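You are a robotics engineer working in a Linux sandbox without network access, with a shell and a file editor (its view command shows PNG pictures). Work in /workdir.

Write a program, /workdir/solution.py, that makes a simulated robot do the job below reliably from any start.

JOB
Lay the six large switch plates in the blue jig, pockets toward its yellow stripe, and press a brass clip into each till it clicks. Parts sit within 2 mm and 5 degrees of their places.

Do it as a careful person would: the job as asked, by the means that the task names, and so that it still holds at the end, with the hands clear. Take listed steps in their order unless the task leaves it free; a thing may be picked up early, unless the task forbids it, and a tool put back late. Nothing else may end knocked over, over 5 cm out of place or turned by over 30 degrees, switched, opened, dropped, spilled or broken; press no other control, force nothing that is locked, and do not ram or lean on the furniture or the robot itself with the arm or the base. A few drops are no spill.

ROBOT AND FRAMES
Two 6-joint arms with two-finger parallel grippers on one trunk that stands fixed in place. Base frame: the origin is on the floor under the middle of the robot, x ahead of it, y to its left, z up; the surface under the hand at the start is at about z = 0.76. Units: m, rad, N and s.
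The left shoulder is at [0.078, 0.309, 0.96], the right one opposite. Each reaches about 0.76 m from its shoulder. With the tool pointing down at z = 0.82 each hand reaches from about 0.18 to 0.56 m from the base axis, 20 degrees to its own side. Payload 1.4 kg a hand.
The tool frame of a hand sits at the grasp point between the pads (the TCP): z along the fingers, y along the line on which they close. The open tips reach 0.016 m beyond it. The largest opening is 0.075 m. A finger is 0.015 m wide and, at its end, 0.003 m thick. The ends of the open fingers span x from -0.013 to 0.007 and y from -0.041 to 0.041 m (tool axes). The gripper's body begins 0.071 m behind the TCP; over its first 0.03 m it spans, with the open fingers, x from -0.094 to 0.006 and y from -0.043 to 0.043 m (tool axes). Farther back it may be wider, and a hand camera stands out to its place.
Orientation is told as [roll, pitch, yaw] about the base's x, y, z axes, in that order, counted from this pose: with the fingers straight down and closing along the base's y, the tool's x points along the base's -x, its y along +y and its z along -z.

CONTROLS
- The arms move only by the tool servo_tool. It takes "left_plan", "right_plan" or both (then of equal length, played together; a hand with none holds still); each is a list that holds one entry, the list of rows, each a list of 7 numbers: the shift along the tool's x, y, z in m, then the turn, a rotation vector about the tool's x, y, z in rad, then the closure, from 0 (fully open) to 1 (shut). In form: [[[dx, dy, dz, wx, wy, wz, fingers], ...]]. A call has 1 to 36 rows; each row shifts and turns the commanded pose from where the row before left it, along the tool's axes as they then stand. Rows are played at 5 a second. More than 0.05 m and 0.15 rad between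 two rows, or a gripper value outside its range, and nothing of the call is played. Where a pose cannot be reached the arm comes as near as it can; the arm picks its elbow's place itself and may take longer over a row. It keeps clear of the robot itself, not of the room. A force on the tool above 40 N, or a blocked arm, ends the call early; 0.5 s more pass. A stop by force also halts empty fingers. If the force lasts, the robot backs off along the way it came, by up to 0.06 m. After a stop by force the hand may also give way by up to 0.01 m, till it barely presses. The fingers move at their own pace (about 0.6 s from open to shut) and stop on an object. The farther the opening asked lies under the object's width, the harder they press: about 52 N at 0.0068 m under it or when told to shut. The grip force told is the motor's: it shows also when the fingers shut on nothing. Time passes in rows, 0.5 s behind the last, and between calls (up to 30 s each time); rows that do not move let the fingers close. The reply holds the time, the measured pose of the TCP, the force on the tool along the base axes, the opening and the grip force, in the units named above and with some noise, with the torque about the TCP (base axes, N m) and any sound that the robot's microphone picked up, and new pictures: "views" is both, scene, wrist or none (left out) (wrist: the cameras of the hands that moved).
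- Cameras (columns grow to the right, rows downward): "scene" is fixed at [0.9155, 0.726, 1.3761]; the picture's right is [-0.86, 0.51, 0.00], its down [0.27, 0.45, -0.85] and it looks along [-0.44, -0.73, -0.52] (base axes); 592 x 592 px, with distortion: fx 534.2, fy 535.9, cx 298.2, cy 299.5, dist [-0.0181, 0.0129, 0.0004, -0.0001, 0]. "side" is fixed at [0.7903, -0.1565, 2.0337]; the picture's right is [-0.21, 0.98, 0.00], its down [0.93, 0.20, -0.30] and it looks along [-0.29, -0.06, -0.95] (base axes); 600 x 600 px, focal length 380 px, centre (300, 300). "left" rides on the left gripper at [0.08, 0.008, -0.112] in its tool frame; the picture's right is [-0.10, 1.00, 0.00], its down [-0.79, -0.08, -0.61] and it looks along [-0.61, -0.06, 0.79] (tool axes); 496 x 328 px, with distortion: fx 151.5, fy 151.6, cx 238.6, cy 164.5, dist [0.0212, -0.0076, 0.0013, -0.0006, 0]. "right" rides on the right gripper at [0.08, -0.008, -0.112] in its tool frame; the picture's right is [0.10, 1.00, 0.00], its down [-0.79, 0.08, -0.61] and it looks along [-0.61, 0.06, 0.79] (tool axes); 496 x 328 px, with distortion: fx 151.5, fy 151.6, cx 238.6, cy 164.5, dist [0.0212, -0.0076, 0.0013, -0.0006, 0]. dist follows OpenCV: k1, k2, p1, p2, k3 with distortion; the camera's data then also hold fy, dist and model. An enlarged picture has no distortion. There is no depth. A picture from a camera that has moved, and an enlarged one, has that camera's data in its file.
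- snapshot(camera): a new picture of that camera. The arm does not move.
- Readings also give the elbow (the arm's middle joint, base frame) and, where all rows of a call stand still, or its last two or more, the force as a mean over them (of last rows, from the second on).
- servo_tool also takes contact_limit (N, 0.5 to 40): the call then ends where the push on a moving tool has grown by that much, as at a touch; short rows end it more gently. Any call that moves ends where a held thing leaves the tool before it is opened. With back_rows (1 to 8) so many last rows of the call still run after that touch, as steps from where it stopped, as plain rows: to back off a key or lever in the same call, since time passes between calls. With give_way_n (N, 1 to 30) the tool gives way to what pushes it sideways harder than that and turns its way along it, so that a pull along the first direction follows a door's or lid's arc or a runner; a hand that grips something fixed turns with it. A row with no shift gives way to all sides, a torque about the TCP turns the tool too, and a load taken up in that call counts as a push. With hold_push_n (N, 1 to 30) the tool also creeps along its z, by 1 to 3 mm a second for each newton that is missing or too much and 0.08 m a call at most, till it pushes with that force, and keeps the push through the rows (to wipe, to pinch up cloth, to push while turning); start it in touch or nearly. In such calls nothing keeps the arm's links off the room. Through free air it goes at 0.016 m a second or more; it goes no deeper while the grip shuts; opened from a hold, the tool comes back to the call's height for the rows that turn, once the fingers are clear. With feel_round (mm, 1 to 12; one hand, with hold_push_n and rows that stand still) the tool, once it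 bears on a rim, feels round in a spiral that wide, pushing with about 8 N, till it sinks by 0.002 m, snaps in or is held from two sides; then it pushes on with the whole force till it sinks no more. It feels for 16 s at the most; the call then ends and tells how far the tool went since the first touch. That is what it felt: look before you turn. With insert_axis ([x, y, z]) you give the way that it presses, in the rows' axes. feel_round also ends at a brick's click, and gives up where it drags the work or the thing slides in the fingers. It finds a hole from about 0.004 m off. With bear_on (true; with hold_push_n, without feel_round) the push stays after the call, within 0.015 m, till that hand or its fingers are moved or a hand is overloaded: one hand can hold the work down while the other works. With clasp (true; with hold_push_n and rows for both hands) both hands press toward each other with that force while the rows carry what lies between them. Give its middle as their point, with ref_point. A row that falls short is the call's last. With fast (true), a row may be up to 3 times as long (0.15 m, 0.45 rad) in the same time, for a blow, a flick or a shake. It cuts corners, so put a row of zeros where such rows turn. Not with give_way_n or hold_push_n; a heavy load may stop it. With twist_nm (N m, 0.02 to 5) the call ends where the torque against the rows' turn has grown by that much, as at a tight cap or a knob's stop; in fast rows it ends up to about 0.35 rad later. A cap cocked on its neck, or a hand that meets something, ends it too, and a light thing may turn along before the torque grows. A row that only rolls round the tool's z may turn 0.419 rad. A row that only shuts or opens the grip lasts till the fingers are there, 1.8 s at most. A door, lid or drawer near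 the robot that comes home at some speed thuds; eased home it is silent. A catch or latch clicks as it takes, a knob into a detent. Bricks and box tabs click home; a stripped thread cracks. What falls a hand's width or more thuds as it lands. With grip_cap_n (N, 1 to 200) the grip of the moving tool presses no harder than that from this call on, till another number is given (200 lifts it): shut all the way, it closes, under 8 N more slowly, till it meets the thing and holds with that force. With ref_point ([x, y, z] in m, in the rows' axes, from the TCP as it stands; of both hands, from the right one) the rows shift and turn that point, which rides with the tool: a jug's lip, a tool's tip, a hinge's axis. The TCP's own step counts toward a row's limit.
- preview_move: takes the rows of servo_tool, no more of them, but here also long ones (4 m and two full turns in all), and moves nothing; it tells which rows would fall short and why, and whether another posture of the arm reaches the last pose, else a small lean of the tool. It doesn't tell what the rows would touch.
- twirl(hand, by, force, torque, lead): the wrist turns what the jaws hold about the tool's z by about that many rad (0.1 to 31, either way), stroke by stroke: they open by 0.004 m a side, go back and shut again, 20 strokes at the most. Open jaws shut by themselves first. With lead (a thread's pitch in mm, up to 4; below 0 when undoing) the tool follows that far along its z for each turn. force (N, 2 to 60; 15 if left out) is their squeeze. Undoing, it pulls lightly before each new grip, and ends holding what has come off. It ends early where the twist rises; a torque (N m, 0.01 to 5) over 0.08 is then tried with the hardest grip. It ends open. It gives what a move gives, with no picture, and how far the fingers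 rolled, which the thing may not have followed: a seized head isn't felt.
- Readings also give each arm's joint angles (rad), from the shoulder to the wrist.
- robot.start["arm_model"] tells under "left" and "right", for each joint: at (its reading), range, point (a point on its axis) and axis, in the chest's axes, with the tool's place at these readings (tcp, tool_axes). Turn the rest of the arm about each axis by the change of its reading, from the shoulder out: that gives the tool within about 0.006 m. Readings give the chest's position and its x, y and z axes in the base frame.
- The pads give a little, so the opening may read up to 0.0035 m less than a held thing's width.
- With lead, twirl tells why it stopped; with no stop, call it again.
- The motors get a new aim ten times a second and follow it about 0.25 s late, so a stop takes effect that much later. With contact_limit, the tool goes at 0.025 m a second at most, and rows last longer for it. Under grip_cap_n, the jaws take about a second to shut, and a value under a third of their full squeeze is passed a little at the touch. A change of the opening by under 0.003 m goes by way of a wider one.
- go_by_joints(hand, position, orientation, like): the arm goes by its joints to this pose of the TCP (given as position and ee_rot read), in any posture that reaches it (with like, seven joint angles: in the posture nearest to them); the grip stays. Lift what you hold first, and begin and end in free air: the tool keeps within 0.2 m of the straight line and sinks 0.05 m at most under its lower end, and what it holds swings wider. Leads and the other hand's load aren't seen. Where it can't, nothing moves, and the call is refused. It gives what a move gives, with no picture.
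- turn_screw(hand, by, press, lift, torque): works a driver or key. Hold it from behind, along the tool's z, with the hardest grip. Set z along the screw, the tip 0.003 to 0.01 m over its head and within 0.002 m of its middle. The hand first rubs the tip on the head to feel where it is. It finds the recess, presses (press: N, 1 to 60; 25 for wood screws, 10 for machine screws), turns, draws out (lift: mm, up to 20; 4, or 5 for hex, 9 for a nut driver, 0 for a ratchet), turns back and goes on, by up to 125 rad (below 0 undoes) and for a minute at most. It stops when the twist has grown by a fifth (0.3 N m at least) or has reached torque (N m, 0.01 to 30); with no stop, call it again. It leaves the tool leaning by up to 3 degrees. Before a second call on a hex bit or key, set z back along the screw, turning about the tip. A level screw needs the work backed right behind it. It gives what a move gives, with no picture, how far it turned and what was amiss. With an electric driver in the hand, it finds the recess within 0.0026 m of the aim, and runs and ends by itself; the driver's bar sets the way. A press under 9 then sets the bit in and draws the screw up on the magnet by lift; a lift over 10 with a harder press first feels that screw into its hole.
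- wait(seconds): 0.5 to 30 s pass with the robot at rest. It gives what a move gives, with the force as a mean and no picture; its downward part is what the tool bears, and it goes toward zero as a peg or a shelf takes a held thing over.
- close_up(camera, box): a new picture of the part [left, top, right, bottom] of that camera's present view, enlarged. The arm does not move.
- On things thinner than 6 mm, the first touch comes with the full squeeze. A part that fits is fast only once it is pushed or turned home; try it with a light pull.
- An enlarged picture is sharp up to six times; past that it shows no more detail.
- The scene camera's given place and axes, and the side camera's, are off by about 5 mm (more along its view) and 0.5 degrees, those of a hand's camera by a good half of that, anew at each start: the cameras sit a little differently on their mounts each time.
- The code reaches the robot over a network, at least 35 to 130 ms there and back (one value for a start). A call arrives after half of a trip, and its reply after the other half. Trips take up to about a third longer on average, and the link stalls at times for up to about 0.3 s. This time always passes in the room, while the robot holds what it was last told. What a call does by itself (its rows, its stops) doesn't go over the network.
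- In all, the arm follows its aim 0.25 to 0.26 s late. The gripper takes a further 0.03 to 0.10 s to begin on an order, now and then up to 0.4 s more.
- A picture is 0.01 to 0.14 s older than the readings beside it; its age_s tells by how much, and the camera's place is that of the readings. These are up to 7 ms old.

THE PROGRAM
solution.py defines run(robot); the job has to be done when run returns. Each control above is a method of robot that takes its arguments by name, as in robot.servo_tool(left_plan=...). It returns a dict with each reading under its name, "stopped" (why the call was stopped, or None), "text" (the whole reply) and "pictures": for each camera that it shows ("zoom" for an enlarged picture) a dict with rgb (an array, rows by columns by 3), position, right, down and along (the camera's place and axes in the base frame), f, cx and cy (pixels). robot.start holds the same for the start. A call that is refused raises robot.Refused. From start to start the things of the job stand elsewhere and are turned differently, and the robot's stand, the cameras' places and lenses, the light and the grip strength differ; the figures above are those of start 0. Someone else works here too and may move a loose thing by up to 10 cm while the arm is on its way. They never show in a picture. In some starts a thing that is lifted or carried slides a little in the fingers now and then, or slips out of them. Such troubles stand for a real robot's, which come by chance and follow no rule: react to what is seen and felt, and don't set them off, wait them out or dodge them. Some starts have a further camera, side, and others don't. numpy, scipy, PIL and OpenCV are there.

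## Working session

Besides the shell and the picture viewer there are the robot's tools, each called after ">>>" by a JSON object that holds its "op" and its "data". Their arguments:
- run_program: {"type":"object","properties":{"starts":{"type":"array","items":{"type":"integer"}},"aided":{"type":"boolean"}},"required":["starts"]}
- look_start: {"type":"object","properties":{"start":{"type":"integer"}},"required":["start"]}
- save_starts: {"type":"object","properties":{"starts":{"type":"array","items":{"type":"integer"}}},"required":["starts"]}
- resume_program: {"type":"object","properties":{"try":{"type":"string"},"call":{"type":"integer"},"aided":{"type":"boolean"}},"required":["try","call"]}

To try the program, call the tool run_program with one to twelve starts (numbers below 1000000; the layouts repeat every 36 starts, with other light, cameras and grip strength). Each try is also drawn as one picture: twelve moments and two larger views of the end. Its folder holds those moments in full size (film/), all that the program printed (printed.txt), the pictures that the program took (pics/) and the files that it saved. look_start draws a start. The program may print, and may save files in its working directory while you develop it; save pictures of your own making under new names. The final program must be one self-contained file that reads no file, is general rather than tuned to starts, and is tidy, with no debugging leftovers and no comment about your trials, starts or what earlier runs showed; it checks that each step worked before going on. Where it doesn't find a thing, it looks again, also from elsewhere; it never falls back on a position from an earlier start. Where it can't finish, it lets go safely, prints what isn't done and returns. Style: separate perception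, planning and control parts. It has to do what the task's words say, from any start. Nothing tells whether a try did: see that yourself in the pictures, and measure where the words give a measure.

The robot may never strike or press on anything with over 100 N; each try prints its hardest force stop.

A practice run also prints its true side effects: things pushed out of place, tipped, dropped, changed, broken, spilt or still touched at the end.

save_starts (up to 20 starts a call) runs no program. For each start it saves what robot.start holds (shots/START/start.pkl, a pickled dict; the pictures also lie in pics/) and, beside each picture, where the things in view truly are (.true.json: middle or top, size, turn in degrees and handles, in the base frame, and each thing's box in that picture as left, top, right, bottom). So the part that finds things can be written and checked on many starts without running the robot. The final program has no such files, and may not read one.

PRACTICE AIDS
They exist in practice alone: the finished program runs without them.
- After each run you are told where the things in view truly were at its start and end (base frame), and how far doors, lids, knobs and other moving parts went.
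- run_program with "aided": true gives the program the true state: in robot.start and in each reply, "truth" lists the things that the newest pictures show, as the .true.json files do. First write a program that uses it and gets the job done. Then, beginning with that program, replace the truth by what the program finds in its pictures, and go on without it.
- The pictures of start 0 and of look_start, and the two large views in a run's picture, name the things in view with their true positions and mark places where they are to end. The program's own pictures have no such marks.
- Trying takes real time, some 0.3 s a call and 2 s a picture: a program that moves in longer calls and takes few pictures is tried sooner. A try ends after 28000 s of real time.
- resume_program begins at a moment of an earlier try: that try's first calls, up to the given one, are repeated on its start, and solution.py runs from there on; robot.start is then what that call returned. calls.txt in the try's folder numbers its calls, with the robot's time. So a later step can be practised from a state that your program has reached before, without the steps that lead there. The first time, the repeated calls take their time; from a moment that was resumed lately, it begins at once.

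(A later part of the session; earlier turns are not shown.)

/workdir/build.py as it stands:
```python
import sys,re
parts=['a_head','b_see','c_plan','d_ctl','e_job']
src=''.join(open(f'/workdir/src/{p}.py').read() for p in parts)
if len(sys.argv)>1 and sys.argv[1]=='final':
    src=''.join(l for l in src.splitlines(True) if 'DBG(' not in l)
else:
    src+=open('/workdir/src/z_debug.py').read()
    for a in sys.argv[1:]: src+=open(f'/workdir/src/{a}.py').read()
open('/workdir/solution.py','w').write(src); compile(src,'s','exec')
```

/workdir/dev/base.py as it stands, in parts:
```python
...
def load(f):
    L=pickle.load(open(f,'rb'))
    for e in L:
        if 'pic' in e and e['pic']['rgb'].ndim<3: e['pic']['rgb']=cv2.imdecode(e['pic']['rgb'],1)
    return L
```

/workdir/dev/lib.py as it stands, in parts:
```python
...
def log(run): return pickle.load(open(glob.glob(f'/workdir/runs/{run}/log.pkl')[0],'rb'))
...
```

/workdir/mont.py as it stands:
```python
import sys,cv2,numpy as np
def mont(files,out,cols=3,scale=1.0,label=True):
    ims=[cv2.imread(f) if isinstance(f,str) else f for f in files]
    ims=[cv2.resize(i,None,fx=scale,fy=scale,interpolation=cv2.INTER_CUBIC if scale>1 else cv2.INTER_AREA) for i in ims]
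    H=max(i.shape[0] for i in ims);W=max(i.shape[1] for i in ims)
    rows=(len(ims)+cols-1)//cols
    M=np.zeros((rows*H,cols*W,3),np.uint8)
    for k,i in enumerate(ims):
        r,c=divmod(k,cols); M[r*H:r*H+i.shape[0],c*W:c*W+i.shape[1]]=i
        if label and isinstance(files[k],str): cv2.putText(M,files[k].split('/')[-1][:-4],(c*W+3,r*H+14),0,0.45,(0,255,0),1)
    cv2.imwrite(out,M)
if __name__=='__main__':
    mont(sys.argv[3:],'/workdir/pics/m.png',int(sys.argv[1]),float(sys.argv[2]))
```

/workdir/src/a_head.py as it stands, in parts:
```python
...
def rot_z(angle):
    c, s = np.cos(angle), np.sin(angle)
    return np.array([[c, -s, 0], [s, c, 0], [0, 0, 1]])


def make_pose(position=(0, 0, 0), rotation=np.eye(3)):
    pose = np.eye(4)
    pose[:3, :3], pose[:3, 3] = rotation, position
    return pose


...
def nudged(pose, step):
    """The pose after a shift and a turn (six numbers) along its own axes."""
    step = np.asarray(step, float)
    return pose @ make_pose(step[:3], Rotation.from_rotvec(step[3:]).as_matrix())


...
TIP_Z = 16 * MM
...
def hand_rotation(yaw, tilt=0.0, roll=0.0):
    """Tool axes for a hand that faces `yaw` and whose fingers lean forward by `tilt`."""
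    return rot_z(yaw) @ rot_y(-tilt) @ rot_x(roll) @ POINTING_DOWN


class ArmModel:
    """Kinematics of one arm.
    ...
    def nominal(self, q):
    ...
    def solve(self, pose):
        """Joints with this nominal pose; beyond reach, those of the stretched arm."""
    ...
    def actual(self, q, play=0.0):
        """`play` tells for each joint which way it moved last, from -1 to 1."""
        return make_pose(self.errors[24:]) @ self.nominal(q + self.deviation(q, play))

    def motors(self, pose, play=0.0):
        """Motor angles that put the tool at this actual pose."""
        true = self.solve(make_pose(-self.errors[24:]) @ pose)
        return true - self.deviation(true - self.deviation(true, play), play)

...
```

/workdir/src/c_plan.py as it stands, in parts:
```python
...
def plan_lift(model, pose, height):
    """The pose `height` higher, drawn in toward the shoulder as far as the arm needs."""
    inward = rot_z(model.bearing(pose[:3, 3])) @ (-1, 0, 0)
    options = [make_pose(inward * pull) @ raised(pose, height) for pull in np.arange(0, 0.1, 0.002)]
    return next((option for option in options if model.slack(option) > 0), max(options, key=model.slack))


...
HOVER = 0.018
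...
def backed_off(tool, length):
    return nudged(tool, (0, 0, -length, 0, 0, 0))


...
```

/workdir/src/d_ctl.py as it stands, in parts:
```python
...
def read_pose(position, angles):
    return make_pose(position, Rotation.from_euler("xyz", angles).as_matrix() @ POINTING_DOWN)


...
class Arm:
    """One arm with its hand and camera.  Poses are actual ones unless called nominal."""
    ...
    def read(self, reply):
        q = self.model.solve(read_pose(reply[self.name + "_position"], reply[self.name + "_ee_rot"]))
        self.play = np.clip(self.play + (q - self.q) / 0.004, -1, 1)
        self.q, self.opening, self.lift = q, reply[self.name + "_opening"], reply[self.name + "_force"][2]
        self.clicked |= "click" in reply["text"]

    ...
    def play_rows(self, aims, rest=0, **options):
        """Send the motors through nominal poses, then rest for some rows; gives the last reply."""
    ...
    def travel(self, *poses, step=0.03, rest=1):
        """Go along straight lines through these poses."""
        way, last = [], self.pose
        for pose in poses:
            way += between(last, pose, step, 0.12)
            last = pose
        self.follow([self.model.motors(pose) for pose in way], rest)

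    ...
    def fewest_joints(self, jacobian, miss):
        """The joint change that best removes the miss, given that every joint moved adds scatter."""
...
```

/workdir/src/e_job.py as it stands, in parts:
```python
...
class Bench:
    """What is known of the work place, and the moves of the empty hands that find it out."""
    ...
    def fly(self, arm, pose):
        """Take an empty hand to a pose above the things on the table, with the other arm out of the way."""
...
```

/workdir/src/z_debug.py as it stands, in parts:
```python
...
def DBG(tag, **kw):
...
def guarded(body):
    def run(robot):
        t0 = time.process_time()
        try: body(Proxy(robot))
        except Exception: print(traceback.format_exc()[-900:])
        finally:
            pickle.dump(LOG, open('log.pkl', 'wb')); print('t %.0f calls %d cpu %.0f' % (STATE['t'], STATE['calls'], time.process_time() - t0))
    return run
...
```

```bash
cd /workdir && cat > src/x4.py <<'E'
def settle_v(arm, target, tolerance, variant, tries=5):
    self=arm; tip = make_pose((0, 0, TIP_Z)); push = np.ones(6); hist=[]
    edge=self.play.copy()
    for attempt in range(tries + 1):
        miss = self.miss(self.pose @ tip, target @ tip) / tolerance; hist.append(miss*tolerance)
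        if np.abs(miss).max() < 1 or attempt == tries: break
        here = self.model.actual(self.q) @ tip
        jacobian = np.column_stack([self.miss(here, self.model.actual(self.q + 1e-4 * axis) @ tip) / 1e-4 for axis in np.eye(6)]) / np.asarray(tolerance)[:, None]
        change = self.fewest_joints(jacobian, miss); before = self.q; a0=self.model.solve(self.aim); s=np.sign(change)
        if variant==0:
            a1=self.q + change + self.BREAKAWAY * s * push
        elif variant==1:
            a1=a0+change*0.85+(s!=0)*(s-edge)*self.LAG*0.75
        else:
            a1=self.q + change + self.BREAKAWAY * s * (push-0.3)
        self.play_rows([self.model.nominal(a0+(a1-a0)*k/4) for k in (1,2,3,4)], rest=1)
        stuck = (change != 0) & (np.abs(self.q - before) < 0.001)
        push = np.where(stuck, push + 0.2, 1.0 if variant==0 else push)
        edge=np.where(s!=0,s*np.where(stuck,0.7,1),edge)
        DBG('settle', change=change, moved=self.q - before, a0=a0-before, a1=a1-before, variant=variant, q2=self.q[2])
    return np.array(hist)
def body(robot):
    b = Bench(robot); arm = b.arms[1]; m = arm.model; rng = np.random.default_rng(int(abs(arm.q).sum()*1e4))
    for q2 in (-0.2, -0.45, -0.6, -0.75, -0.95, -1.08):
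        for k in range(6):
            br = rng.uniform(-0.3, 0.6); yaw = br + rng.uniform(-0.7, 0.7); tilt=rng.uniform(0,0.4) if q2>-0.8 else rng.uniform(0.4,0.8)
            for rad in np.arange(0.3,0.8,0.001):
                T=make_pose(m.base * (1, 1, 0) + rot_z(br) @ (rad, 0, 0.825), hand_rotation(yaw, tilt))
                if m.motors(T)[2]<q2: break
            b.fly(arm, plan_lift(m, backed_off(T, HOVER), 0.025))
            slow=k//3
            arm.travel(backed_off(T, HOVER), step=(0.012,0.004)[slow]); e0 = arm.miss(arm.pose, backed_off(T, HOVER))
            arm.travel(T, step=(0.006,0.0025)[slow])
            h = settle_v(arm,T, np.array([2, 2, 0.8, 20, 20, 30]) * 1e-3, k%3)
            DBG('res',q2=q2,slow=slow,variant=k%3,e0=e0,hist=h,tilt=tilt)
run = guarded(body)
E
python3 build.py x4
```

```text
(no output)
```

>>> {"op": "run_program", "data": {"starts": [0,1,2,4,5,7,8,11]}}

```text
start 0: the program ran to its end; ended at 373 s after 195 calls; force stops 0; side effects: none; picture: runs/015_start0/film.png
truly, at the start (base frame, m): large switch plate middle [0.63, -0.176, 0.765], turned -3.0 degrees; large switch plate middle [0.437, -0.311, 0.765], turned 5.0 degrees; large switch plate middle [0.511, -0.189, 0.765], turned -87.0 degrees; large switch plate middle [0.585, -0.394, 0.765], turned 96.0 degrees; large switch plate middle [0.559, -0.107, 0.765], turned 76.0 degrees; large switch plate middle [0.443, -0.455, 0.765], turned -105.0 degrees; brass contact clip middle [0.491, 0.225, 0.766], turned 48.0 degrees; brass contact clip middle [0.495, 0.111, 0.766], turned 72.0 degrees; brass contact clip middle [0.543, 0.326, 0.766], turned -159.0 degrees; brass contact clip middle [0.442, 0.099, 0.766], turned -62.0 degrees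; brass contact clip middle [0.637, 0.171, 0.766], turned 134.0 degrees; brass contact clip middle [0.606, 0.032, 0.766], turned 159.0 degrees; contact clip middle [0.51, -0.008, 0.765], turned 129.0 degrees; contact clip middle [0.527, -0.01, 0.765], turned 106.0 degrees; contact clip middle [0.516, 0.004, 0.765], turned 108.0 degrees; contact clip middle [0.536, -0.002, 0.765], turned 109.0 degrees
truly, at the end (base frame, m): large switch plate middle [0.63, -0.176, 0.765], turned -3.0 degrees; large switch plate middle [0.437, -0.311, 0.765], turned 5.0 degrees; large switch plate middle [0.511, -0.189, 0.765], turned -87.0 degrees; large switch plate middle [0.585, -0.394, 0.765], turned 96.0 degrees; large switch plate middle [0.559, -0.107, 0.765], turned 76.0 degrees; large switch plate middle [0.443, -0.455, 0.765], turned -105.0 degrees; brass contact clip middle [0.491, 0.225, 0.766], turned 48.0 degrees; brass contact clip middle [0.495, 0.111, 0.766], turned 72.0 degrees; brass contact clip middle [0.543, 0.326, 0.766], turned -159.0 degrees; brass contact clip middle [0.442, 0.099, 0.766], turned -62.0 degrees; brass contact clip middle [0.637, 0.171, 0.766], turned 134.0 degrees; brass contact clip middle [0.606, 0.032, 0.766], turned 159.0 degrees; contact clip middle [0.549, -0.006, 0.765], turned -90.0 degrees; contact clip middle [0.536, -0.002, 0.765], turned 109.0 degrees; contact clip middle [0.527, -0.01, 0.765], turned 106.0 degrees; contact clip middle [0.541, 0.011, 0.765], turned 147.0 degrees
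t 373 calls 195 cpu 4

start 1: the program ran to its end; ended at 410 s after 213 calls; force stops 0; side effects: none; picture: runs/015_start1/film.png
truly, at the start (base frame, m): large switch plate middle [0.564, 0.0, 0.765], turned -105.0 degrees; large switch plate middle [0.436, -0.094, 0.765], turned 1.0 degrees; large switch plate middle [0.639, -0.324, 0.765], turned 147.0 degrees; large switch plate middle [0.534, -0.085, 0.765], turned 149.0 degrees; large switch plate middle [0.507, -0.19, 0.765], turned -89.0 degrees; large switch plate middle [0.584, -0.235, 0.765], turned -118.0 degrees; brass contact clip middle [0.377, 0.316, 0.766], turned -6.0 degrees; brass contact clip middle [0.401, 0.466, 0.766], turned 52.0 degrees; brass contact clip middle [0.634, 0.326, 0.766], turned 124.0 degrees; brass contact clip middle [0.569, 0.275, 0.766], turned -71.0 degrees; brass contact clip middle [0.505, 0.391, 0.766], turned -124.0 degrees; brass contact clip middle [0.505, 0.438, 0.766], turned 31.0 degrees; microfibre cloth middle [0.308, -0.688, 0.763]; press lever middle [0.566, -0.621, 1.047], turned to -0.0 degrees (shut 0.0, open 95.0); press ram middle [0.63, -0.664, 0.96], slid to -0.0 (shut 0.0, open 0.062)
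truly, at the end (base frame, m): large switch plate middle [0.564, 0.0, 0.765], turned -105.0 degrees; large switch plate middle [0.436, -0.094, 0.765], turned 1.0 degrees; large switch plate middle [0.639, -0.324, 0.765], turned 147.0 degrees; large switch plate middle [0.534, -0.085, 0.765], turned 149.0 degrees; large switch plate middle [0.507, -0.19, 0.765], turned -89.0 degrees; large switch plate middle [0.584, -0.235, 0.765], turned -118.0 degrees; brass contact clip middle [0.377, 0.316, 0.766], turned -6.0 degrees; brass contact clip middle [0.401, 0.466, 0.766], turned 52.0 degrees; brass contact clip middle [0.634, 0.326, 0.766], turned 124.0 degrees; brass contact clip middle [0.569, 0.275, 0.766], turned -71.0 degrees; brass contact clip middle [0.505, 0.391, 0.766], turned -124.0 degrees; brass contact clip middle [0.505, 0.438, 0.766], turned 31.0 degrees; probe arm middle [0.791, -0.513, 0.851], turned to -48.0 degrees (shut -48.0, open 0.0); tester switch middle [0.872, -0.491, 0.8], slid to 0.0 (shut 0.0, open 0.014); press ram middle [0.63, -0.664, 0.96], slid to -0.0 (shut 0.0, open 0.062); press lever middle [0.566, -0.621, 1.047], turned to -0.0 degrees (shut 0.0, open 95.0)
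truly, parts that move: press lever turns from 0 (shut) to 95 (open) degrees: -0 at the start, -0 to -0 on the way, -0 at the end; press ram slides from 0 (shut) to 62 (open) mm: -0 at the start, -0 to -0 on the way, -0 at the end; probe arm turns from -48 (shut) to 0 (open) degrees: -48 at the start, -48 to -48 on the way, -48 at the end; tester switch slides from 0 (shut) to 14 (open) mm: 0 at the start, 0 to 0 on the way, 0 at the end
t 410 calls 213 cpu 4

start 2: the program ran to its end; ended at 428 s after 230 calls; force stops 0; side effects: none; picture: runs/015_start2/film.png
truly, at the start (base frame, m): large switch plate middle [0.554, -0.145, 0.765], turned -128.0 degrees; large switch plate middle [0.481, -0.341, 0.765], turned 20.0 degrees; large switch plate middle [0.576, -0.392, 0.765], turned -147.0 degrees; large switch plate middle [0.634, -0.205, 0.765], turned -123.0 degrees; large switch plate middle [0.524, -0.479, 0.765], turned -125.0 degrees; large switch plate middle [0.531, -0.236, 0.765], turned 52.0 degrees; brass contact clip middle [0.51, -0.08, 0.766], turned -23.0 degrees; brass contact clip middle [0.553, 0.333, 0.766], turned -25.0 degrees; brass contact clip middle [0.54, 0.17, 0.766], turned 167.0 degrees; brass contact clip middle [0.504, -0.026, 0.766], turned 87.0 degrees; brass contact clip middle [0.664, 0.167, 0.766], turned -122.0 degrees; brass contact clip middle [0.714, 0.104, 0.766], turned -10.0 degrees; contact clip middle [0.56, -0.058, 0.765], turned 129.0 degrees; contact clip middle [0.566, -0.046, 0.765], turned 108.0 degrees; contact clip middle [0.577, -0.06, 0.765], turned 106.0 degrees; contact clip middle [0.563, -0.03, 0.765], turned -134.0 degrees
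truly, at the end (base frame, m): large switch plate middle [0.554, -0.145, 0.765], turned -128.0 degrees; large switch plate middle [0.481, -0.341, 0.765], turned 20.0 degrees; large switch plate middle [0.576, -0.392, 0.765], turned -147.0 degrees; large switch plate middle [0.634, -0.205, 0.765], turned -123.0 degrees; large switch plate middle [0.524, -0.479, 0.765], turned -125.0 degrees; large switch plate middle [0.531, -0.236, 0.765], turned 52.0 degrees; brass contact clip middle [0.51, -0.08, 0.766], turned -23.0 degrees; brass contact clip middle [0.553, 0.333, 0.766], turned -25.0 degrees; brass contact clip middle [0.54, 0.17, 0.766], turned 167.0 degrees; brass contact clip middle [0.504, -0.026, 0.766], turned 87.0 degrees; brass contact clip middle [0.664, 0.167, 0.766], turned -122.0 degrees; brass contact clip middle [0.714, 0.104, 0.766], turned -10.0 degrees; fitted contact clip middle [0.675, -0.352, 0.763], turned 84.0 degrees; assembled switch plate middle [0.674, -0.358, 0.762], turned 84.0 degrees; fitted contact clip middle [0.692, -0.353, 0.763], turned 85.0 degrees; assembled switch plate middle [0.691, -0.36, 0.762], turned 85.0 degrees
t 428 calls 230 cpu 5

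start 4: the program ran to its end; ended at 413 s after 218 calls; force stops 0; side effects: none; picture: runs/015_start4/film.png
truly, at the start (base frame, m): large switch plate middle [0.518, -0.075, 0.765], turned 80.0 degrees; large switch plate middle [0.437, -0.223, 0.765], turned 20.0 degrees; large switch plate middle [0.452, -0.113, 0.765], turned 70.0 degrees; large switch plate middle [0.441, -0.296, 0.765], turned -105.0 degrees; large switch plate middle [0.604, -0.378, 0.765], turned -163.0 degrees; large switch plate middle [0.656, -0.247, 0.765], turned -97.0 degrees; brass contact clip middle [0.55, 0.303, 0.766], turned 106.0 degrees; brass contact clip middle [0.552, 0.024, 0.766], turned -139.0 degrees; brass contact clip middle [0.466, 0.392, 0.766], turned 109.0 degrees; brass contact clip middle [0.585, 0.357, 0.766], turned -129.0 degrees; brass contact clip middle [0.509, 0.335, 0.766], turned -104.0 degrees; brass contact clip middle [0.522, 0.402, 0.766], turned -128.0 degrees; microfibre cloth middle [0.308, -0.688, 0.763]; press lever middle [0.566, -0.621, 1.047], turned to -0.0 degrees (shut 0.0, open 95.0); press ram middle [0.63, -0.664, 0.96], slid to -0.0 (shut 0.0, open 0.062)
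truly, at the end (base frame, m): large switch plate middle [0.518, -0.075, 0.765], turned 80.0 degrees; large switch plate middle [0.437, -0.223, 0.765], turned 20.0 degrees; large switch plate middle [0.452, -0.113, 0.765], turned 70.0 degrees; large switch plate middle [0.441, -0.296, 0.765], turned -105.0 degrees; large switch plate middle [0.604, -0.378, 0.765], turned -163.0 degrees; large switch plate middle [0.656, -0.247, 0.765], turned -97.0 degrees; brass contact clip middle [0.55, 0.303, 0.766], turned 106.0 degrees; brass contact clip middle [0.552, 0.024, 0.766], turned -139.0 degrees; brass contact clip middle [0.466, 0.392, 0.766], turned 109.0 degrees; brass contact clip middle [0.585, 0.357, 0.766], turned -129.0 degrees; brass contact clip middle [0.509, 0.335, 0.766], turned -104.0 degrees; brass contact clip middle [0.522, 0.402, 0.766], turned -128.0 degrees; assembled switch plate middle [0.709, -0.17, 0.762], turned 85.0 degrees; assembled switch plate middle [0.726, -0.172, 0.762], turned 84.0 degrees; fitted contact clip middle [0.71, -0.164, 0.763], turned 85.0 degrees; fitted contact clip middle [0.727, -0.165, 0.763], turned 84.0 degrees
truly, parts that move: press lever turns from 0 (shut) to 95 (open) degrees: -0 at the start, -0 to -0 on the way, -0 at the end; press ram slides from 0 (shut) to 62 (open) mm: -0 at the start, -0 to -0 on the way, -0 at the end; probe arm turns from -48 (shut) to 0 (open) degrees: -48 at the start, -48 to -48 on the way, -48 at the end; tester switch slides from 0 (shut) to 14 (open) mm: 0 at the start, 0 to 0 on the way, 0 at the end
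t 413 calls 218 cpu 5

start 5: the program ran to its end; ended at 406 s after 209 calls; force stops 1, the hardest at 40 N; side effects: none; picture: runs/015_start5/film.png
truly, at the start (base frame, m): large switch plate middle [0.514, -0.088, 0.765], turned -110.0 degrees; large switch plate middle [0.433, -0.256, 0.765], turned -8.0 degrees; large switch plate middle [0.539, 0.013, 0.765], turned -155.0 degrees; large switch plate middle [0.5, -0.438, 0.765], turned 154.0 degrees; large switch plate middle [0.478, -0.338, 0.765], turned 83.0 degrees; large switch plate middle [0.557, -0.337, 0.765], turned -163.0 degrees; brass contact clip middle [0.418, 0.297, 0.766], turned -71.0 degrees; brass contact clip middle [0.465, 0.341, 0.766], turned 74.0 degrees; brass contact clip middle [0.529, 0.277, 0.766], turned -95.0 degrees; brass contact clip middle [0.454, 0.172, 0.766], turned 92.0 degrees; brass contact clip middle [0.616, 0.144, 0.766], turned -159.0 degrees; brass contact clip middle [0.489, 0.239, 0.766], turned -88.0 degrees; contact clip middle [0.51, 0.092, 0.765], turned 129.0 degrees; contact clip middle [0.527, 0.09, 0.765], turned 106.0 degrees; contact clip middle [0.515, 0.104, 0.765], turned 108.0 degrees; contact clip middle [0.536, 0.099, 0.765], turned 109.0 degrees
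truly, at the end (base frame, m): large switch plate middle [0.514, -0.088, 0.765], turned -110.0 degrees; large switch plate middle [0.433, -0.256, 0.765], turned -8.0 degrees; large switch plate middle [0.539, 0.013, 0.765], turned -155.0 degrees; large switch plate middle [0.5, -0.438, 0.765], turned 154.0 degrees; large switch plate middle [0.478, -0.338, 0.765], turned 83.0 degrees; large switch plate middle [0.557, -0.337, 0.765], turned -163.0 degrees; brass contact clip middle [0.418, 0.297, 0.766], turned -71.0 degrees; brass contact clip middle [0.465, 0.341, 0.766], turned 74.0 degrees; brass contact clip middle [0.529, 0.277, 0.766], turned -95.0 degrees; brass contact clip middle [0.454, 0.172, 0.766], turned 92.0 degrees; brass contact clip middle [0.616, 0.144, 0.766], turned -159.0 degrees; brass contact clip middle [0.489, 0.239, 0.766], turned -88.0 degrees; probe arm middle [0.791, -0.563, 0.851], turned to -48.0 degrees (shut -48.0, open 0.0); assembled switch plate middle [0.692, -0.217, 0.762], turned 84.0 degrees; assembled switch plate middle [0.709, -0.22, 0.762], turned 85.0 degrees; tester switch middle [0.872, -0.541, 0.8], slid to 0.0 (shut 0.0, open 0.014)
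truly, parts that move: probe arm turns from -48 (shut) to 0 (open) degrees: -48 at the start, -48 to -48 on the way, -48 at the end; tester switch slides from 0 (shut) to 14 (open) mm: 0 at the start, 0 to 0 on the way, 0 at the end
Traceback (most recent call last):
  File "solution.py", line 1518, in run
    try: body(Proxy(robot))
         ~~~~^^^^^^^^^^^^^^
  File "solution.py", line 1557, in body
    h = settle_v(arm,T, np.array([2, 2, 0.8, 20, 20, 30]) * 1e-3, k%3)
  File "solution.py", line 1539, in settle_v
    self.play_rows([self.model.nominal(a0+(a1-a0)*k/4) for k in (1,2,3,4)], rest=1)
    ~~~~~~~~~~~~~~^^^^^^^^^^^^^^^^^^^^^^^^^^^^^^^^^^^^^^^^^^^^^^^^^^^^^^^^^^^^^^^^^
  File "solution.py", line 1040, in play_rows
    raise Setback(f"the {self.name} arm stopped: {reply['stopped'] or 'out of reach'}")
<run_path>.Setback: the right arm stopped: stopped in row 5 (right hand): the force on the tool passed its limit at 40 N (the readings are from after the stop); the commanded pose is now the measured one

t 406 calls 209 cpu 5

start 7: the program ran to its end; ended at 381 s after 200 calls; force stops 1, the hardest at 40 N; side effects: large plate is still touched; picture: runs/015_start7/film.png
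truly, at the start (base frame, m): large switch plate middle [0.617, -0.157, 0.765], turned -72.0 degrees; large switch plate middle [0.491, -0.298, 0.765], turned 17.0 degrees; large switch plate middle [0.61, -0.52, 0.765], turned -119.0 degrees; large switch plate middle [0.54, -0.141, 0.765], turned -161.0 degrees; large switch plate middle [0.62, -0.388, 0.765], turned -125.0 degrees; large switch plate middle [0.492, -0.41, 0.765], turned 161.0 degrees; brass contact clip middle [0.573, 0.308, 0.766], turned 95.0 degrees; brass contact clip middle [0.368, 0.17, 0.766], turned 115.0 degrees; brass contact clip middle [0.491, 0.16, 0.766], turned 146.0 degrees; brass contact clip middle [0.541, 0.111, 0.766], turned 125.0 degrees; brass contact clip middle [0.62, 0.23, 0.766], turned 84.0 degrees; brass contact clip middle [0.559, 0.243, 0.766], turned 146.0 degrees
truly, at the end (base frame, m): large switch plate middle [0.617, -0.157, 0.765], turned -72.0 degrees; large switch plate middle [0.491, -0.298, 0.765], turned 17.0 degrees; large switch plate middle [0.61, -0.52, 0.765], turned -119.0 degrees; large switch plate middle [0.54, -0.141, 0.765], turned -161.0 degrees; large switch plate middle [0.619, -0.388, 0.765], turned -124.0 degrees; large switch plate middle [0.492, -0.41, 0.765], turned 161.0 degrees; brass contact clip middle [0.573, 0.308, 0.766], turned 95.0 degrees; brass contact clip middle [0.368, 0.17, 0.766], turned 115.0 degrees; brass contact clip middle [0.491, 0.16, 0.766], turned 146.0 degrees; brass contact clip middle [0.541, 0.111, 0.766], turned 125.0 degrees; brass contact clip middle [0.62, 0.23, 0.766], turned 84.0 degrees; brass contact clip middle [0.559, 0.243, 0.766], turned 146.0 degrees; assembled switch plate middle [0.675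, -0.308, 0.762], turned 84.0 degrees; fitted contact clip middle [0.675, -0.302, 0.763], turned 84.0 degrees; assembled switch plate middle [0.692, -0.309, 0.762], turned 85.0 degrees; fitted contact clip middle [0.692, -0.303, 0.763], turned 85.0 degrees
Traceback (most recent call last):
  File "solution.py", line 1518, in run
    try: body(Proxy(robot))
         ~~~~^^^^^^^^^^^^^^
  File "solution.py", line 1557, in body
    h = settle_v(arm,T, np.array([2, 2, 0.8, 20, 20, 30]) * 1e-3, k%3)
  File "solution.py", line 1539, in settle_v
    self.play_rows([self.model.nominal(a0+(a1-a0)*k/4) for k in (1,2,3,4)], rest=1)
    ~~~~~~~~~~~~~~^^^^^^^^^^^^^^^^^^^^^^^^^^^^^^^^^^^^^^^^^^^^^^^^^^^^^^^^^^^^^^^^^
  File "solution.py", line 1040, in play_rows
    raise Setback(f"the {self.name} arm stopped: {reply['stopped'] or 'out of reach'}")
<run_path>.Setback: the right arm stopped: stopped in row 5 (right hand): the force on the tool passed its limit at 40 N (the readings are from after the stop); the commanded pose is now the measured one

t 381 calls 200 cpu 4

start 8: the program ran to its end; ended at 398 s after 208 calls; force stops 0; side effects: none; picture: runs/015_start8/film.png
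truly, at the start (base frame, m): large switch plate middle [0.556, -0.312, 0.765], turned -59.0 degrees; large switch plate middle [0.432, -0.168, 0.765], turned -15.0 degrees; large switch plate middle [0.539, -0.427, 0.765], turned -110.0 degrees; large switch plate middle [0.483, -0.027, 0.765], turned -10.0 degrees; large switch plate middle [0.565, -0.196, 0.765], turned 135.0 degrees; large switch plate middle [0.558, -0.095, 0.765], turned -90.0 degrees; brass contact clip middle [0.569, -0.016, 0.766], turned 81.0 degrees; brass contact clip middle [0.369, 0.221, 0.766], turned -139.0 degrees; brass contact clip middle [0.545, 0.18, 0.766], turned 177.0 degrees; brass contact clip middle [0.615, 0.045, 0.766], turned 118.0 degrees; brass contact clip middle [0.466, 0.226, 0.766], turned 56.0 degrees; brass contact clip middle [0.606, 0.15, 0.766], turned 86.0 degrees; contact clip middle [0.51, 0.042, 0.765], turned 129.0 degrees; contact clip middle [0.527, 0.04, 0.765], turned 106.0 degrees; contact clip middle [0.516, 0.054, 0.765], turned 108.0 degrees; contact clip middle [0.513, 0.07, 0.765], turned -134.0 degrees
truly, at the end (base frame, m): large switch plate middle [0.556, -0.312, 0.765], turned -59.0 degrees; large switch plate middle [0.432, -0.168, 0.765], turned -15.0 degrees; large switch plate middle [0.539, -0.427, 0.765], turned -110.0 degrees; large switch plate middle [0.483, -0.027, 0.765], turned -10.0 degrees; large switch plate middle [0.565, -0.196, 0.765], turned 135.0 degrees; large switch plate middle [0.558, -0.095, 0.765], turned -90.0 degrees; brass contact clip middle [0.569, -0.016, 0.766], turned 81.0 degrees; brass contact clip middle [0.369, 0.221, 0.766], turned -139.0 degrees; brass contact clip middle [0.545, 0.18,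 0.766], turned 177.0 degrees; brass contact clip middle [0.615, 0.045, 0.766], turned 118.0 degrees; brass contact clip middle [0.466, 0.226, 0.766], turned 56.0 degrees; brass contact clip middle [0.606, 0.15, 0.766], turned 86.0 degrees; assembled switch plate middle [0.726, -0.272, 0.762], turned 84.0 degrees; assembled switch plate middle [0.709, -0.27, 0.762], turned 85.0 degrees; assembled switch plate middle [0.743, -0.275, 0.762], turned 85.0 degrees; assembled switch plate middle [0.692, -0.268, 0.762], turned 84.0 degrees
truly, parts that move: probe arm turns from -48 (shut) to 0 (open) degrees: -48 at the start, -48 to -48 on the way, -48 at the end; tester switch slides from 0 (shut) to 14 (open) mm: 0 at the start, 0 to 0 on the way, 0 at the end
t 398 calls 208 cpu 5

start 11: the program ran to its end; ended at 410 s after 206 calls; force stops 0; side effects: none; picture: runs/015_start11/film.png
truly, at the start (base frame, m): large switch plate middle [0.492, -0.267, 0.765], turned 167.0 degrees; large switch plate middle [0.436, -0.191, 0.765], turned 4.0 degrees; large switch plate middle [0.624, -0.378, 0.765], turned -106.0 degrees; large switch plate middle [0.463, -0.063, 0.765], turned -137.0 degrees; large switch plate middle [0.571, -0.059, 0.765], turned 138.0 degrees; large switch plate middle [0.621, -0.292, 0.765], turned -31.0 degrees; brass contact clip middle [0.339, 0.437, 0.766], turned 95.0 degrees; brass contact clip middle [0.3, 0.395, 0.766], turned -95.0 degrees; brass contact clip middle [0.53, 0.376, 0.766], turned -115.0 degrees; brass contact clip middle [0.493, 0.077, 0.766], turned 101.0 degrees; brass contact clip middle [0.573, 0.494, 0.766], turned 109.0 degrees; brass contact clip middle [0.459, 0.426, 0.766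], turned 96.0 degrees; contact clip middle [0.51, 0.142, 0.765], turned 129.0 degrees; contact clip middle [0.513, 0.17, 0.765], turned -134.0 degrees; contact clip middle [0.516, 0.154, 0.765], turned 108.0 degrees; contact clip middle [0.522, 0.186, 0.765], turned -161.0 degrees
truly, at the end (base frame, m): large switch plate middle [0.492, -0.267, 0.765], turned 167.0 degrees; large switch plate middle [0.436, -0.191, 0.765], turned 4.0 degrees; large switch plate middle [0.624, -0.378, 0.765], turned -106.0 degrees; large switch plate middle [0.463, -0.063, 0.765], turned -137.0 degrees; large switch plate middle [0.571, -0.059, 0.765], turned 138.0 degrees; large switch plate middle [0.621, -0.292, 0.765], turned -31.0 degrees; brass contact clip middle [0.339, 0.437, 0.766], turned 95.0 degrees; brass contact clip middle [0.3, 0.395, 0.766], turned -95.0 degrees; brass contact clip middle [0.53, 0.376, 0.766], turned -115.0 degrees; brass contact clip middle [0.493, 0.077, 0.766], turned 101.0 degrees; brass contact clip middle [0.573, 0.494, 0.766], turned 109.0 degrees; brass contact clip middle [0.459, 0.426, 0.766], turned 96.0 degrees; fitted contact clip middle [0.64, -0.077, 0.763], turned 85.0 degrees; assembled switch plate middle [0.639, -0.083, 0.762], turned 85.0 degrees; fitted contact clip middle [0.657, -0.079, 0.763], turned 84.0 degrees; assembled switch plate middle [0.656, -0.085, 0.762], turned 84.0 degrees
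truly, parts that move: press lever turns from 0 (shut) to 95 (open) degrees: -0 at the start, -0 to -0 on the way, -0 at the end; press ram slides from 0 (shut) to 62 (open) mm: -0 at the start, -0 to -0 on the way, -0 at the end; probe arm turns from -48 (shut) to 0 (open) degrees: -48 at the start, -48 to -48 on the way, -48 at the end; tester switch slides from 0 (shut) to 14 (open) mm: 0 at the start, 0 to 0 on the way, 0 at the end
t 410 calls 206 cpu 5
```

```bash
cd /workdir && cat > /tmp/a15.py <<'E'
exec(open('/workdir/dev/lib.py').read())
R=[];S=[]
for d in sorted(glob.glob('runs/%s_start*'%sys.argv[1])):
    L=log(d[5:]); R+=[e for e in L if e['tag']=='res']; S+=[e for e in L if e['tag']=='settle']
def rms(a): return np.sqrt((np.array(a)**2).mean(0))
for q2 in sorted({r['q2'] for r in R},reverse=True):
    for slow in (0,1):
        r=[x for x in R if x['q2']==q2 and x['slow']==slow]
        e0=np.array([x['e0'] for x in r])*1e3; e1=np.array([x['hist'][0] for x in r])*1e3
        print(q2,slow,len(r),'e0 z %.1f±%.1f xy %.1f'%(e0[:,2].mean(),e0[:,2].std(),rms(e0[:,:2].ravel())),'| e1 z %.1f±%.1f xy %.1f rot %.0f'%(e1[:,2].mean(),e1[:,2].std(),rms(e1[:,:2].ravel()),rms(e1[:,3:].ravel())))
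    for v in range(3):
        r=[x for x in R if x['q2']==q2 and x['variant']==v]
        n=[len(x['hist'])-1 for x in r]; fin=np.array([x['hist'][-1] for x in r])*1e3; low=max(x['hist'][1:,2].max() if len(x['hist'])>1 else 0 for x in r)*1e3
        print('    v',v,'tries',n,'final z max %.1f xy max %.1f'%(abs(fin[:,2]).max(),abs(fin[:,:2]).max()),'lowest %.1f'%low)
E
python3 /tmp/a15.py 015; python3 - <<'E'
exec(open('/workdir/dev/lib.py').read())
for r in ('015_start5','015_start7'):
    L=log(r)
    for e in [e for e in L if e['tag']=='settle'][-3:]: print(e['call'],e['variant'],'%.2f'%e['q2'],(e['change']*1e3).round(),(e['moved']*1e3).round())
    print(np.array(L[-1]['kw']['right_plan'][0])*1e3)
E
```

```text
-0.2 0 24 e0 z 0.3±1.3 xy 1.4 | e1 z 0.4±0.9 xy 1.5 rot 4
-0.2 1 24 e0 z 0.6±1.0 xy 1.4 | e1 z 0.4±1.1 xy 1.7 rot 4
    v 0 tries [0, 0, 0, 0, 5, 0, 3, 0, 1, 5, 0, 2, 1, 0, 0, 5] final z max 2.6 xy max 2.0 lowest 2.8
    v 1 tries [0, 0, 0, 1, 4, 5, 0, 2, 0, 0, 0, 0, 0, 3, 3, 0] final z max 0.7 xy max 2.0 lowest 1.4
    v 2 tries [1, 0, 1, 0, 0, 0, 1, 5, 0, 5, 0, 0, 0, 0, 0, 1] final z max 2.4 xy max 3.2 lowest 3.2
-0.45 0 24 e0 z -0.3±1.9 xy 1.4 | e1 z 0.2±1.6 xy 1.7 rot 4
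-0.45 1 24 e0 z 0.1±0.9 xy 1.8 | e1 z -0.2±1.1 xy 1.7 rot 4
    v 0 tries [2, 2, 0, 3, 2, 0, 5, 4, 3, 3, 4, 0, 5, 5, 2, 2] final z max 1.5 xy max 1.9 lowest 4.6
    v 1 tries [0, 3, 0, 0, 5, 1, 0, 1, 2, 2, 5, 2, 5, 1, 3, 0] final z max 2.3 xy max 2.6 lowest 6.1
    v 2 tries [3, 0, 1, 4, 1, 1, 5, 5, 4, 5, 2, 0, 2, 1, 0, 5] final z max 3.1 xy max 4.3 lowest 3.2
-0.6 0 24 e0 z 1.5±2.9 xy 2.0 | e1 z 0.1±2.1 xy 1.9 rot 5
-0.6 1 24 e0 z 1.3±2.5 xy 1.8 | e1 z -0.0±2.0 xy 2.2 rot 6
    v 0 tries [4, 1, 5, 3, 0, 1, 5, 3, 0, 5, 5, 5, 1, 5, 1, 1] final z max 3.2 xy max 3.4 lowest 5.8
    v 1 tries [5, 1, 2, 5, 4, 0, 3, 3, 0, 5, 3, 5, 1, 2, 4, 1] final z max 1.6 xy max 2.0 lowest 6.4
    v 2 tries [5, 1, 4, 0, 3, 4, 3, 4, 1, 0, 3, 5, 5, 5, 2, 1] final z max 2.9 xy max 2.5 lowest 2.9
-0.75 0 24 e0 z 3.2±2.7 xy 1.8 | e1 z 0.5±1.9 xy 1.7 rot 5
-0.75 1 24 e0 z 3.8±3.4 xy 2.3 | e1 z 0.0±3.8 xy 2.5 rot 7
    v 0 tries [0, 0, 2, 5, 0, 5, 1, 5, 0, 5, 2, 5, 1, 5, 3, 4] final z max 4.9 xy max 3.3 lowest 5.2
    v 1 tries [0, 4, 3, 4, 2, 5, 2, 1, 5, 3, 0, 5, 0, 5, 5, 5] final z max 4.9 xy max 2.3 lowest 9.2
    v 2 tries [2, 0, 5, 5, 0, 5, 5, 5, 5, 5, 2, 5, 5, 5, 0, 5] final z max 7.1 xy max 5.5 lowest 6.6
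-0.95 0 24 e0 z 2.7±5.1 xy 2.4 | e1 z -1.1±2.7 xy 2.2 rot 5
-0.95 1 24 e0 z 4.1±4.9 xy 2.4 | e1 z -1.5±1.8 xy 2.4 rot 5
    v 0 tries [1, 5, 5, 5, 5, 5, 5, 5, 3, 0, 3, 5, 5, 5, 3, 5] final z max 9.8 xy max 4.6 lowest 17.3
    v 1 tries [5, 5, 5, 1, 0, 3, 2, 5, 5, 2, 5, 5, 5, 5, 3, 5] final z max 19.8 xy max 6.8 lowest 19.8
    v 2 tries [5, 1, 5, 5, 5, 0, 5, 5, 0, 5, 1, 3, 5, 5, 5, 2] final z max 9.3 xy max 5.5 lowest 14.5
-1.08 0 23 e0 z 4.0±4.5 xy 2.4 | e1 z -1.1±4.7 xy 2.3 rot 7
-1.08 1 19 e0 z 2.5±5.0 xy 2.1 | e1 z 0.6±3.9 xy 2.2 rot 5
    v 0 tries [5, 5, 5, 5, 5, 1, 5, 5, 5, 5, 5, 5, 0, 5, 4] final z max 19.9 xy max 6.0 lowest 19.9
    v 1 tries [5, 5, 0, 5, 5, 5, 5, 2, 5, 5, 5, 5, 1, 4] final z max 22.0 xy max 14.2 lowest 22.0
    v 2 tries [3, 5, 5, 5, 5, 5, 3, 2, 5, 5, 3, 5, 4] final z max 8.2 xy max 3.5 lowest 20.3
203 0 -1.04 [  0.   0. -33.   8.   0.   2.] [  1.  -5. -29.   7.  -1.   3.]
204 0 -1.01 [ 0.  0.  5. -4.  0.  0.] [  0.   1.  35. -10.  -1.  -1.]
208 1 -1.07 [ 6.  0. 27. -9. -6. -4.] [ 5. 32. 31.  2. -8. -1.]
[[-5.321  0.005 -3.22  -2.403 -8.476 -4.582  0.   ]
 [-5.286  0.029 -3.252 -2.384 -8.473 -4.617  0.   ]
 [-5.251  0.054 -3.284 -2.365 -8.47  -4.652  0.   ]
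 [-5.215  0.079 -3.315 -2.346 -8.467 -4.688  0.   ]
 [ 0.     0.     0.     0.     0.     0.     0.   ]]
194 1 -1.15 [  0.   0. -11.   0.   0.  -1.] [ -1.  27. -25.  24.  -2.  -2.]
195 1 -1.08 [  0.   0. -42.   8.   0.  -2.] [  0. -36.  71.  -8.   1.  -0.]
199 2 -1.05 [ 0.  0. -5.  5.  0.  4.] [-0. 12. 64. 29.  0.  0.]
[[-0.217 -0.073 -0.273 -0.016  0.208 -0.048  0.   ]
 [-0.21  -0.073 -0.275 -0.016  0.208 -0.048  0.   ]
 [-0.203 -0.073 -0.277 -0.016  0.208 -0.048  0.   ]
 [-0.196 -0.072 -0.279 -0.016  0.208 -0.048  0.   ]
 [ 0.     0.     0.     0.     0.     0.     0.   ]]
```

```bash
cd /workdir && cat > /tmp/a16.py <<'E'
exec(open('/workdir/dev/lib.py').read())
run=sys.argv[1]; a0=int(sys.argv[2]); a1=int(sys.argv[3])
L=log(run); n='right'; m=ArmModel(-1,np.eye(4))
st=pickle.load(open('shots/%d/start.pkl'%(int(run.split('start')[1])%36),'rb')); A=read_pose(st[n+'_position'],st[n+'_ee_rot']); q0=m.solve(A); t0=0
for e in L:
    if e['tag']!='call': continue
    r=e['r']
    if 'right_plan' in e['kw']:
        for row in e['kw'][n+'_plan'][0]: A=nudged(A,row[:6])
    else: continue
    P=read_pose(r[n+'_position'],r[n+'_ee_rot']); q=m.solve(P); a=m.solve(A)
    if a0<=e['call']<=a1: print(e['call'],len(e['kw'].get('right_plan',[[]])[0]),'dt %.1f'%(e['t']-t0),'q',q.round(2),'aim-q',((a-q)*1e3).round(0).astype(int),'dq',((q-q0)*1e3).round(0).astype(int),'dp',(Arm.miss(A,P)*1e3).round(0),'z',P[2,3],'F',r['right_force'],r['stopped'] or '', 'OOR' if 'out of reach' in r['text'] else '')
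    q0=q; t0=e['t']
E
python3 /tmp/a16.py 015_start7 188 200; python3 /tmp/a16.py 015_start5 200 210
```

```text
188 17 dt 4.0 q [ 0.43  1.19 -1.06 -0.78 -0.39 -0.49] aim-q [  6 -25  24 -14 -15  -8] dq [ 718  -39  -14  -38 -409 -532] dp [ 0. -2. -9. -1. 20.  9.] z 0.8746 F [0.4, 0.9, -0.9]  
189 3 dt 1.2 q [ 0.43  1.17 -0.94 -0.89 -0.39 -0.49] aim-q [  4 -14  18  -4 -13  -4] dq [   1  -21  125 -118   -2    0] dp [ 2. -0. -3.  7.  4.  6.] z 0.8551 F [-2.5, -0.7, 0.0]  
190 5 dt 1.5 q [ 0.42  1.28 -1.08 -0.84 -0.39 -0.48] aim-q [ -1  19 -27  19   8   6] dq [ -13  110 -143   49    5   11] dp [  1.   0.   4.   3. -13.  -8.] z 0.8342 F [-5.5, -3.2, -0.1]  
191 5 dt 1.6 q [ 0.42  1.3  -1.14 -0.81 -0.39 -0.48] aim-q [  0  -6  31 -12  -3   7] dq [ -1  25 -63  31   0   1] dp [  2.   2.   6.  12. -12.  -3.] z 0.8384 F [-0.5, -0.1, 0.5]  
192 5 dt 1.7 q [ 0.42  1.3  -1.12 -0.81 -0.39 -0.48] aim-q [ 0  0  9 -4 -3 -7] dq [ 0 -6 22  3  0 -2] dp [ 1.  1.  3. -0. -4.  7.] z 0.8339 F [2.7, 1.2, 0.2]  
193 5 dt 1.5 q [ 0.42  1.3  -1.12 -0.81 -0.39 -0.49] aim-q [ 0 -2  3 -6 -3 -7] dq [ 0  2 -1  2  0 -3] dp [-1.  0. -1. -4.  6.  7.] z 0.8331 F [-0.7, 0.2, -0.7]  
194 5 dt 1.8 q [ 0.42  1.33 -1.15 -0.78 -0.39 -0.49] aim-q [  0 -29  18 -30  -1  -6] dq [ -1  27 -25  24  -2  -2] dp [ -6.  -3. -15. -20.  39.   5.] z 0.8228 F [4.2, 3.2, -1.4]  
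195 5 dt 1.6 q [ 0.42  1.29 -1.08 -0.79 -0.39 -0.49] aim-q [  0   7 -89 -15  -2  -7] dq [  0 -36  71  -8   1   0] dp [-18.  -8. -29. -43.  90.   7.] z 0.8202 F [-23.3, -11.1, -3.0]  
196 19 dt 4.4 q [-0.27  1.16 -1.1  -0.52  0.01  0.03] aim-q [ -1 -17  -9   1  12  10] dq [-694 -130  -24  270  399  519] dp [ -3.  -0. -12.   1.  26. -13.] z 0.8752 F [5.3, -1.2, 0.3]  
197 3 dt 1.2 q [-0.27  1.16 -0.99 -0.64  0.02  0.03] aim-q [  4 -23  17 -13   4   6] dq [   2   -2  111 -115    8    3] dp [ -3.  -2.  -9.   5.  19. -11.] z 0.8489 F [6.7, -2.3, 0.4]  
198 4 dt 1.4 q [-0.27  1.25 -1.11 -0.61  0.02  0.03] aim-q [  3   1  14  -3 -10  -1] dq [   0   93 -123   30   -5   -3] dp [  2.  -1.   5.   5. -13.   3.] z 0.8337 F [-7.1, 1.6, 0.1]  
199 5 dt 1.6 q [-0.27  1.26 -1.05 -0.58  0.02  0.03] aim-q [  0 -12 -75 -19   0   8] dq [ 0 12 64 29  0  0] dp [-22.   6. -31.  32. 101.  -8.] z 0.8056 F [-26.9, 7.6, -4.9]  
200 5 dt 1.3 q [-0.27  1.28 -1.03 -0.56  0.02  0.03] aim-q [   1  -19 -127  -23   -6    8] dq [-1 19 22 23  6  0] dp [-35.  11. -50.  54. 160.  -7.] z 0.788 F [3.5, -1.5, -0.3] stopped in row 5 (right hand): the force on the tool passed its limit at 40 N (the readings are from after the stop); the commanded pose is now the measured one 
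200 5 dt 1.7 q [ 0.1   1.22 -1.01 -0.58  0.21  0.48] aim-q [  1 -18   6 -21   0  -4] dq [-1 18 17 -8  0 -5] dp [-6. -1. -9. -4. 32.  3.] z 0.8228 F [5.4, 0.5, -0.1]  
201 5 dt 1.6 q [ 0.1   1.21 -1.04 -0.56  0.22  0.49] aim-q [  0  10 -17  -2   8   7] dq [  0 -10 -31  21   2   4] dp [-3. -1. -0. -6. 10. -9.] z 0.8367 F [-0.6, -0.9, 0.5]  
202 5 dt 1.6 q [ 0.1   1.21 -1.01 -0.58  0.22  0.49] aim-q [  1  -4 -17  -4   0   2] dq [ -1   4  34 -24   0  -2] dp [-5. -1. -8. -2. 26. -3.] z 0.8252 F [4.3, 1.6, 0.1]  
203 5 dt 1.6 q [ 0.1   1.2  -1.04 -0.57  0.21  0.49] aim-q [ -1   5 -12  10   1   5] dq [  1  -5 -29   7  -1   3] dp [ 0.  1. -0.  1. -2. -4.] z 0.8369 F [3.5, -0.2, -0.1]  
204 5 dt 1.6 q [ 0.1   1.21 -1.01 -0.58  0.21  0.49] aim-q [  0  -1 -20  -2   1   1] dq [  0   1  35 -10  -1  -1] dp [-5. -0. -7. -3. 23. -1.] z 0.8264 F [-1.1, -0.2, -0.2]  
205 11 dt 2.9 q [-0.31  1.17 -1.01 -0.9   0.29  0.31] aim-q [  3 -20  46 -35   4 -10] dq [-418  -39   -8 -320   73 -175] dp [-1. -3.  1. -7.  9.  1.] z 0.8837 F [0.3, 0.0, -0.5]  
206 10 dt 2.6 q [-0.31  1.16 -0.84 -1.05  0.28  0.3 ] aim-q [  4   8 -34  11  -8  -1] dq [   6   -4  173 -143   -7   -8] dp [-5.  0. -7.  9. 13.  2.] z 0.8385 F [-2.8, 0.8, -1.3]  
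207 9 dt 2.5 q [-0.3   1.29 -1.1  -0.95  0.28  0.3 ] aim-q [  6  23   0  11 -13  -5] dq [   6  123 -257   93    0    0] dp [  4.  -4.  16.  -4. -36.   6.] z 0.8469 F [-7.0, 2.2, -0.3]  
208 5 dt 1.6 q [-0.3   1.32 -1.07 -0.95  0.27  0.3 ] aim-q [  6 -10   7 -13 -11  -7] dq [ 5 32 31  2 -8 -1] dp [-3. -2. -5.  8. 12.  6.] z 0.8141 F [3.1, -1.7, -0.4]  
209 5 dt 2.1 q [-0.3   1.3  -0.99 -0.92  0.27  0.31] aim-q [   6    7 -146    5    7    2] dq [  0 -17  75  29   0   2] dp [-29.   3. -49.  34. 129. -12.] z 0.7942 F [3.9, -1.8, 0.0] stopped in row 5 (right hand): the force on the tool passed its limit at 40 N (the readings are from after the stop); the commanded pose is now the measured one 
```

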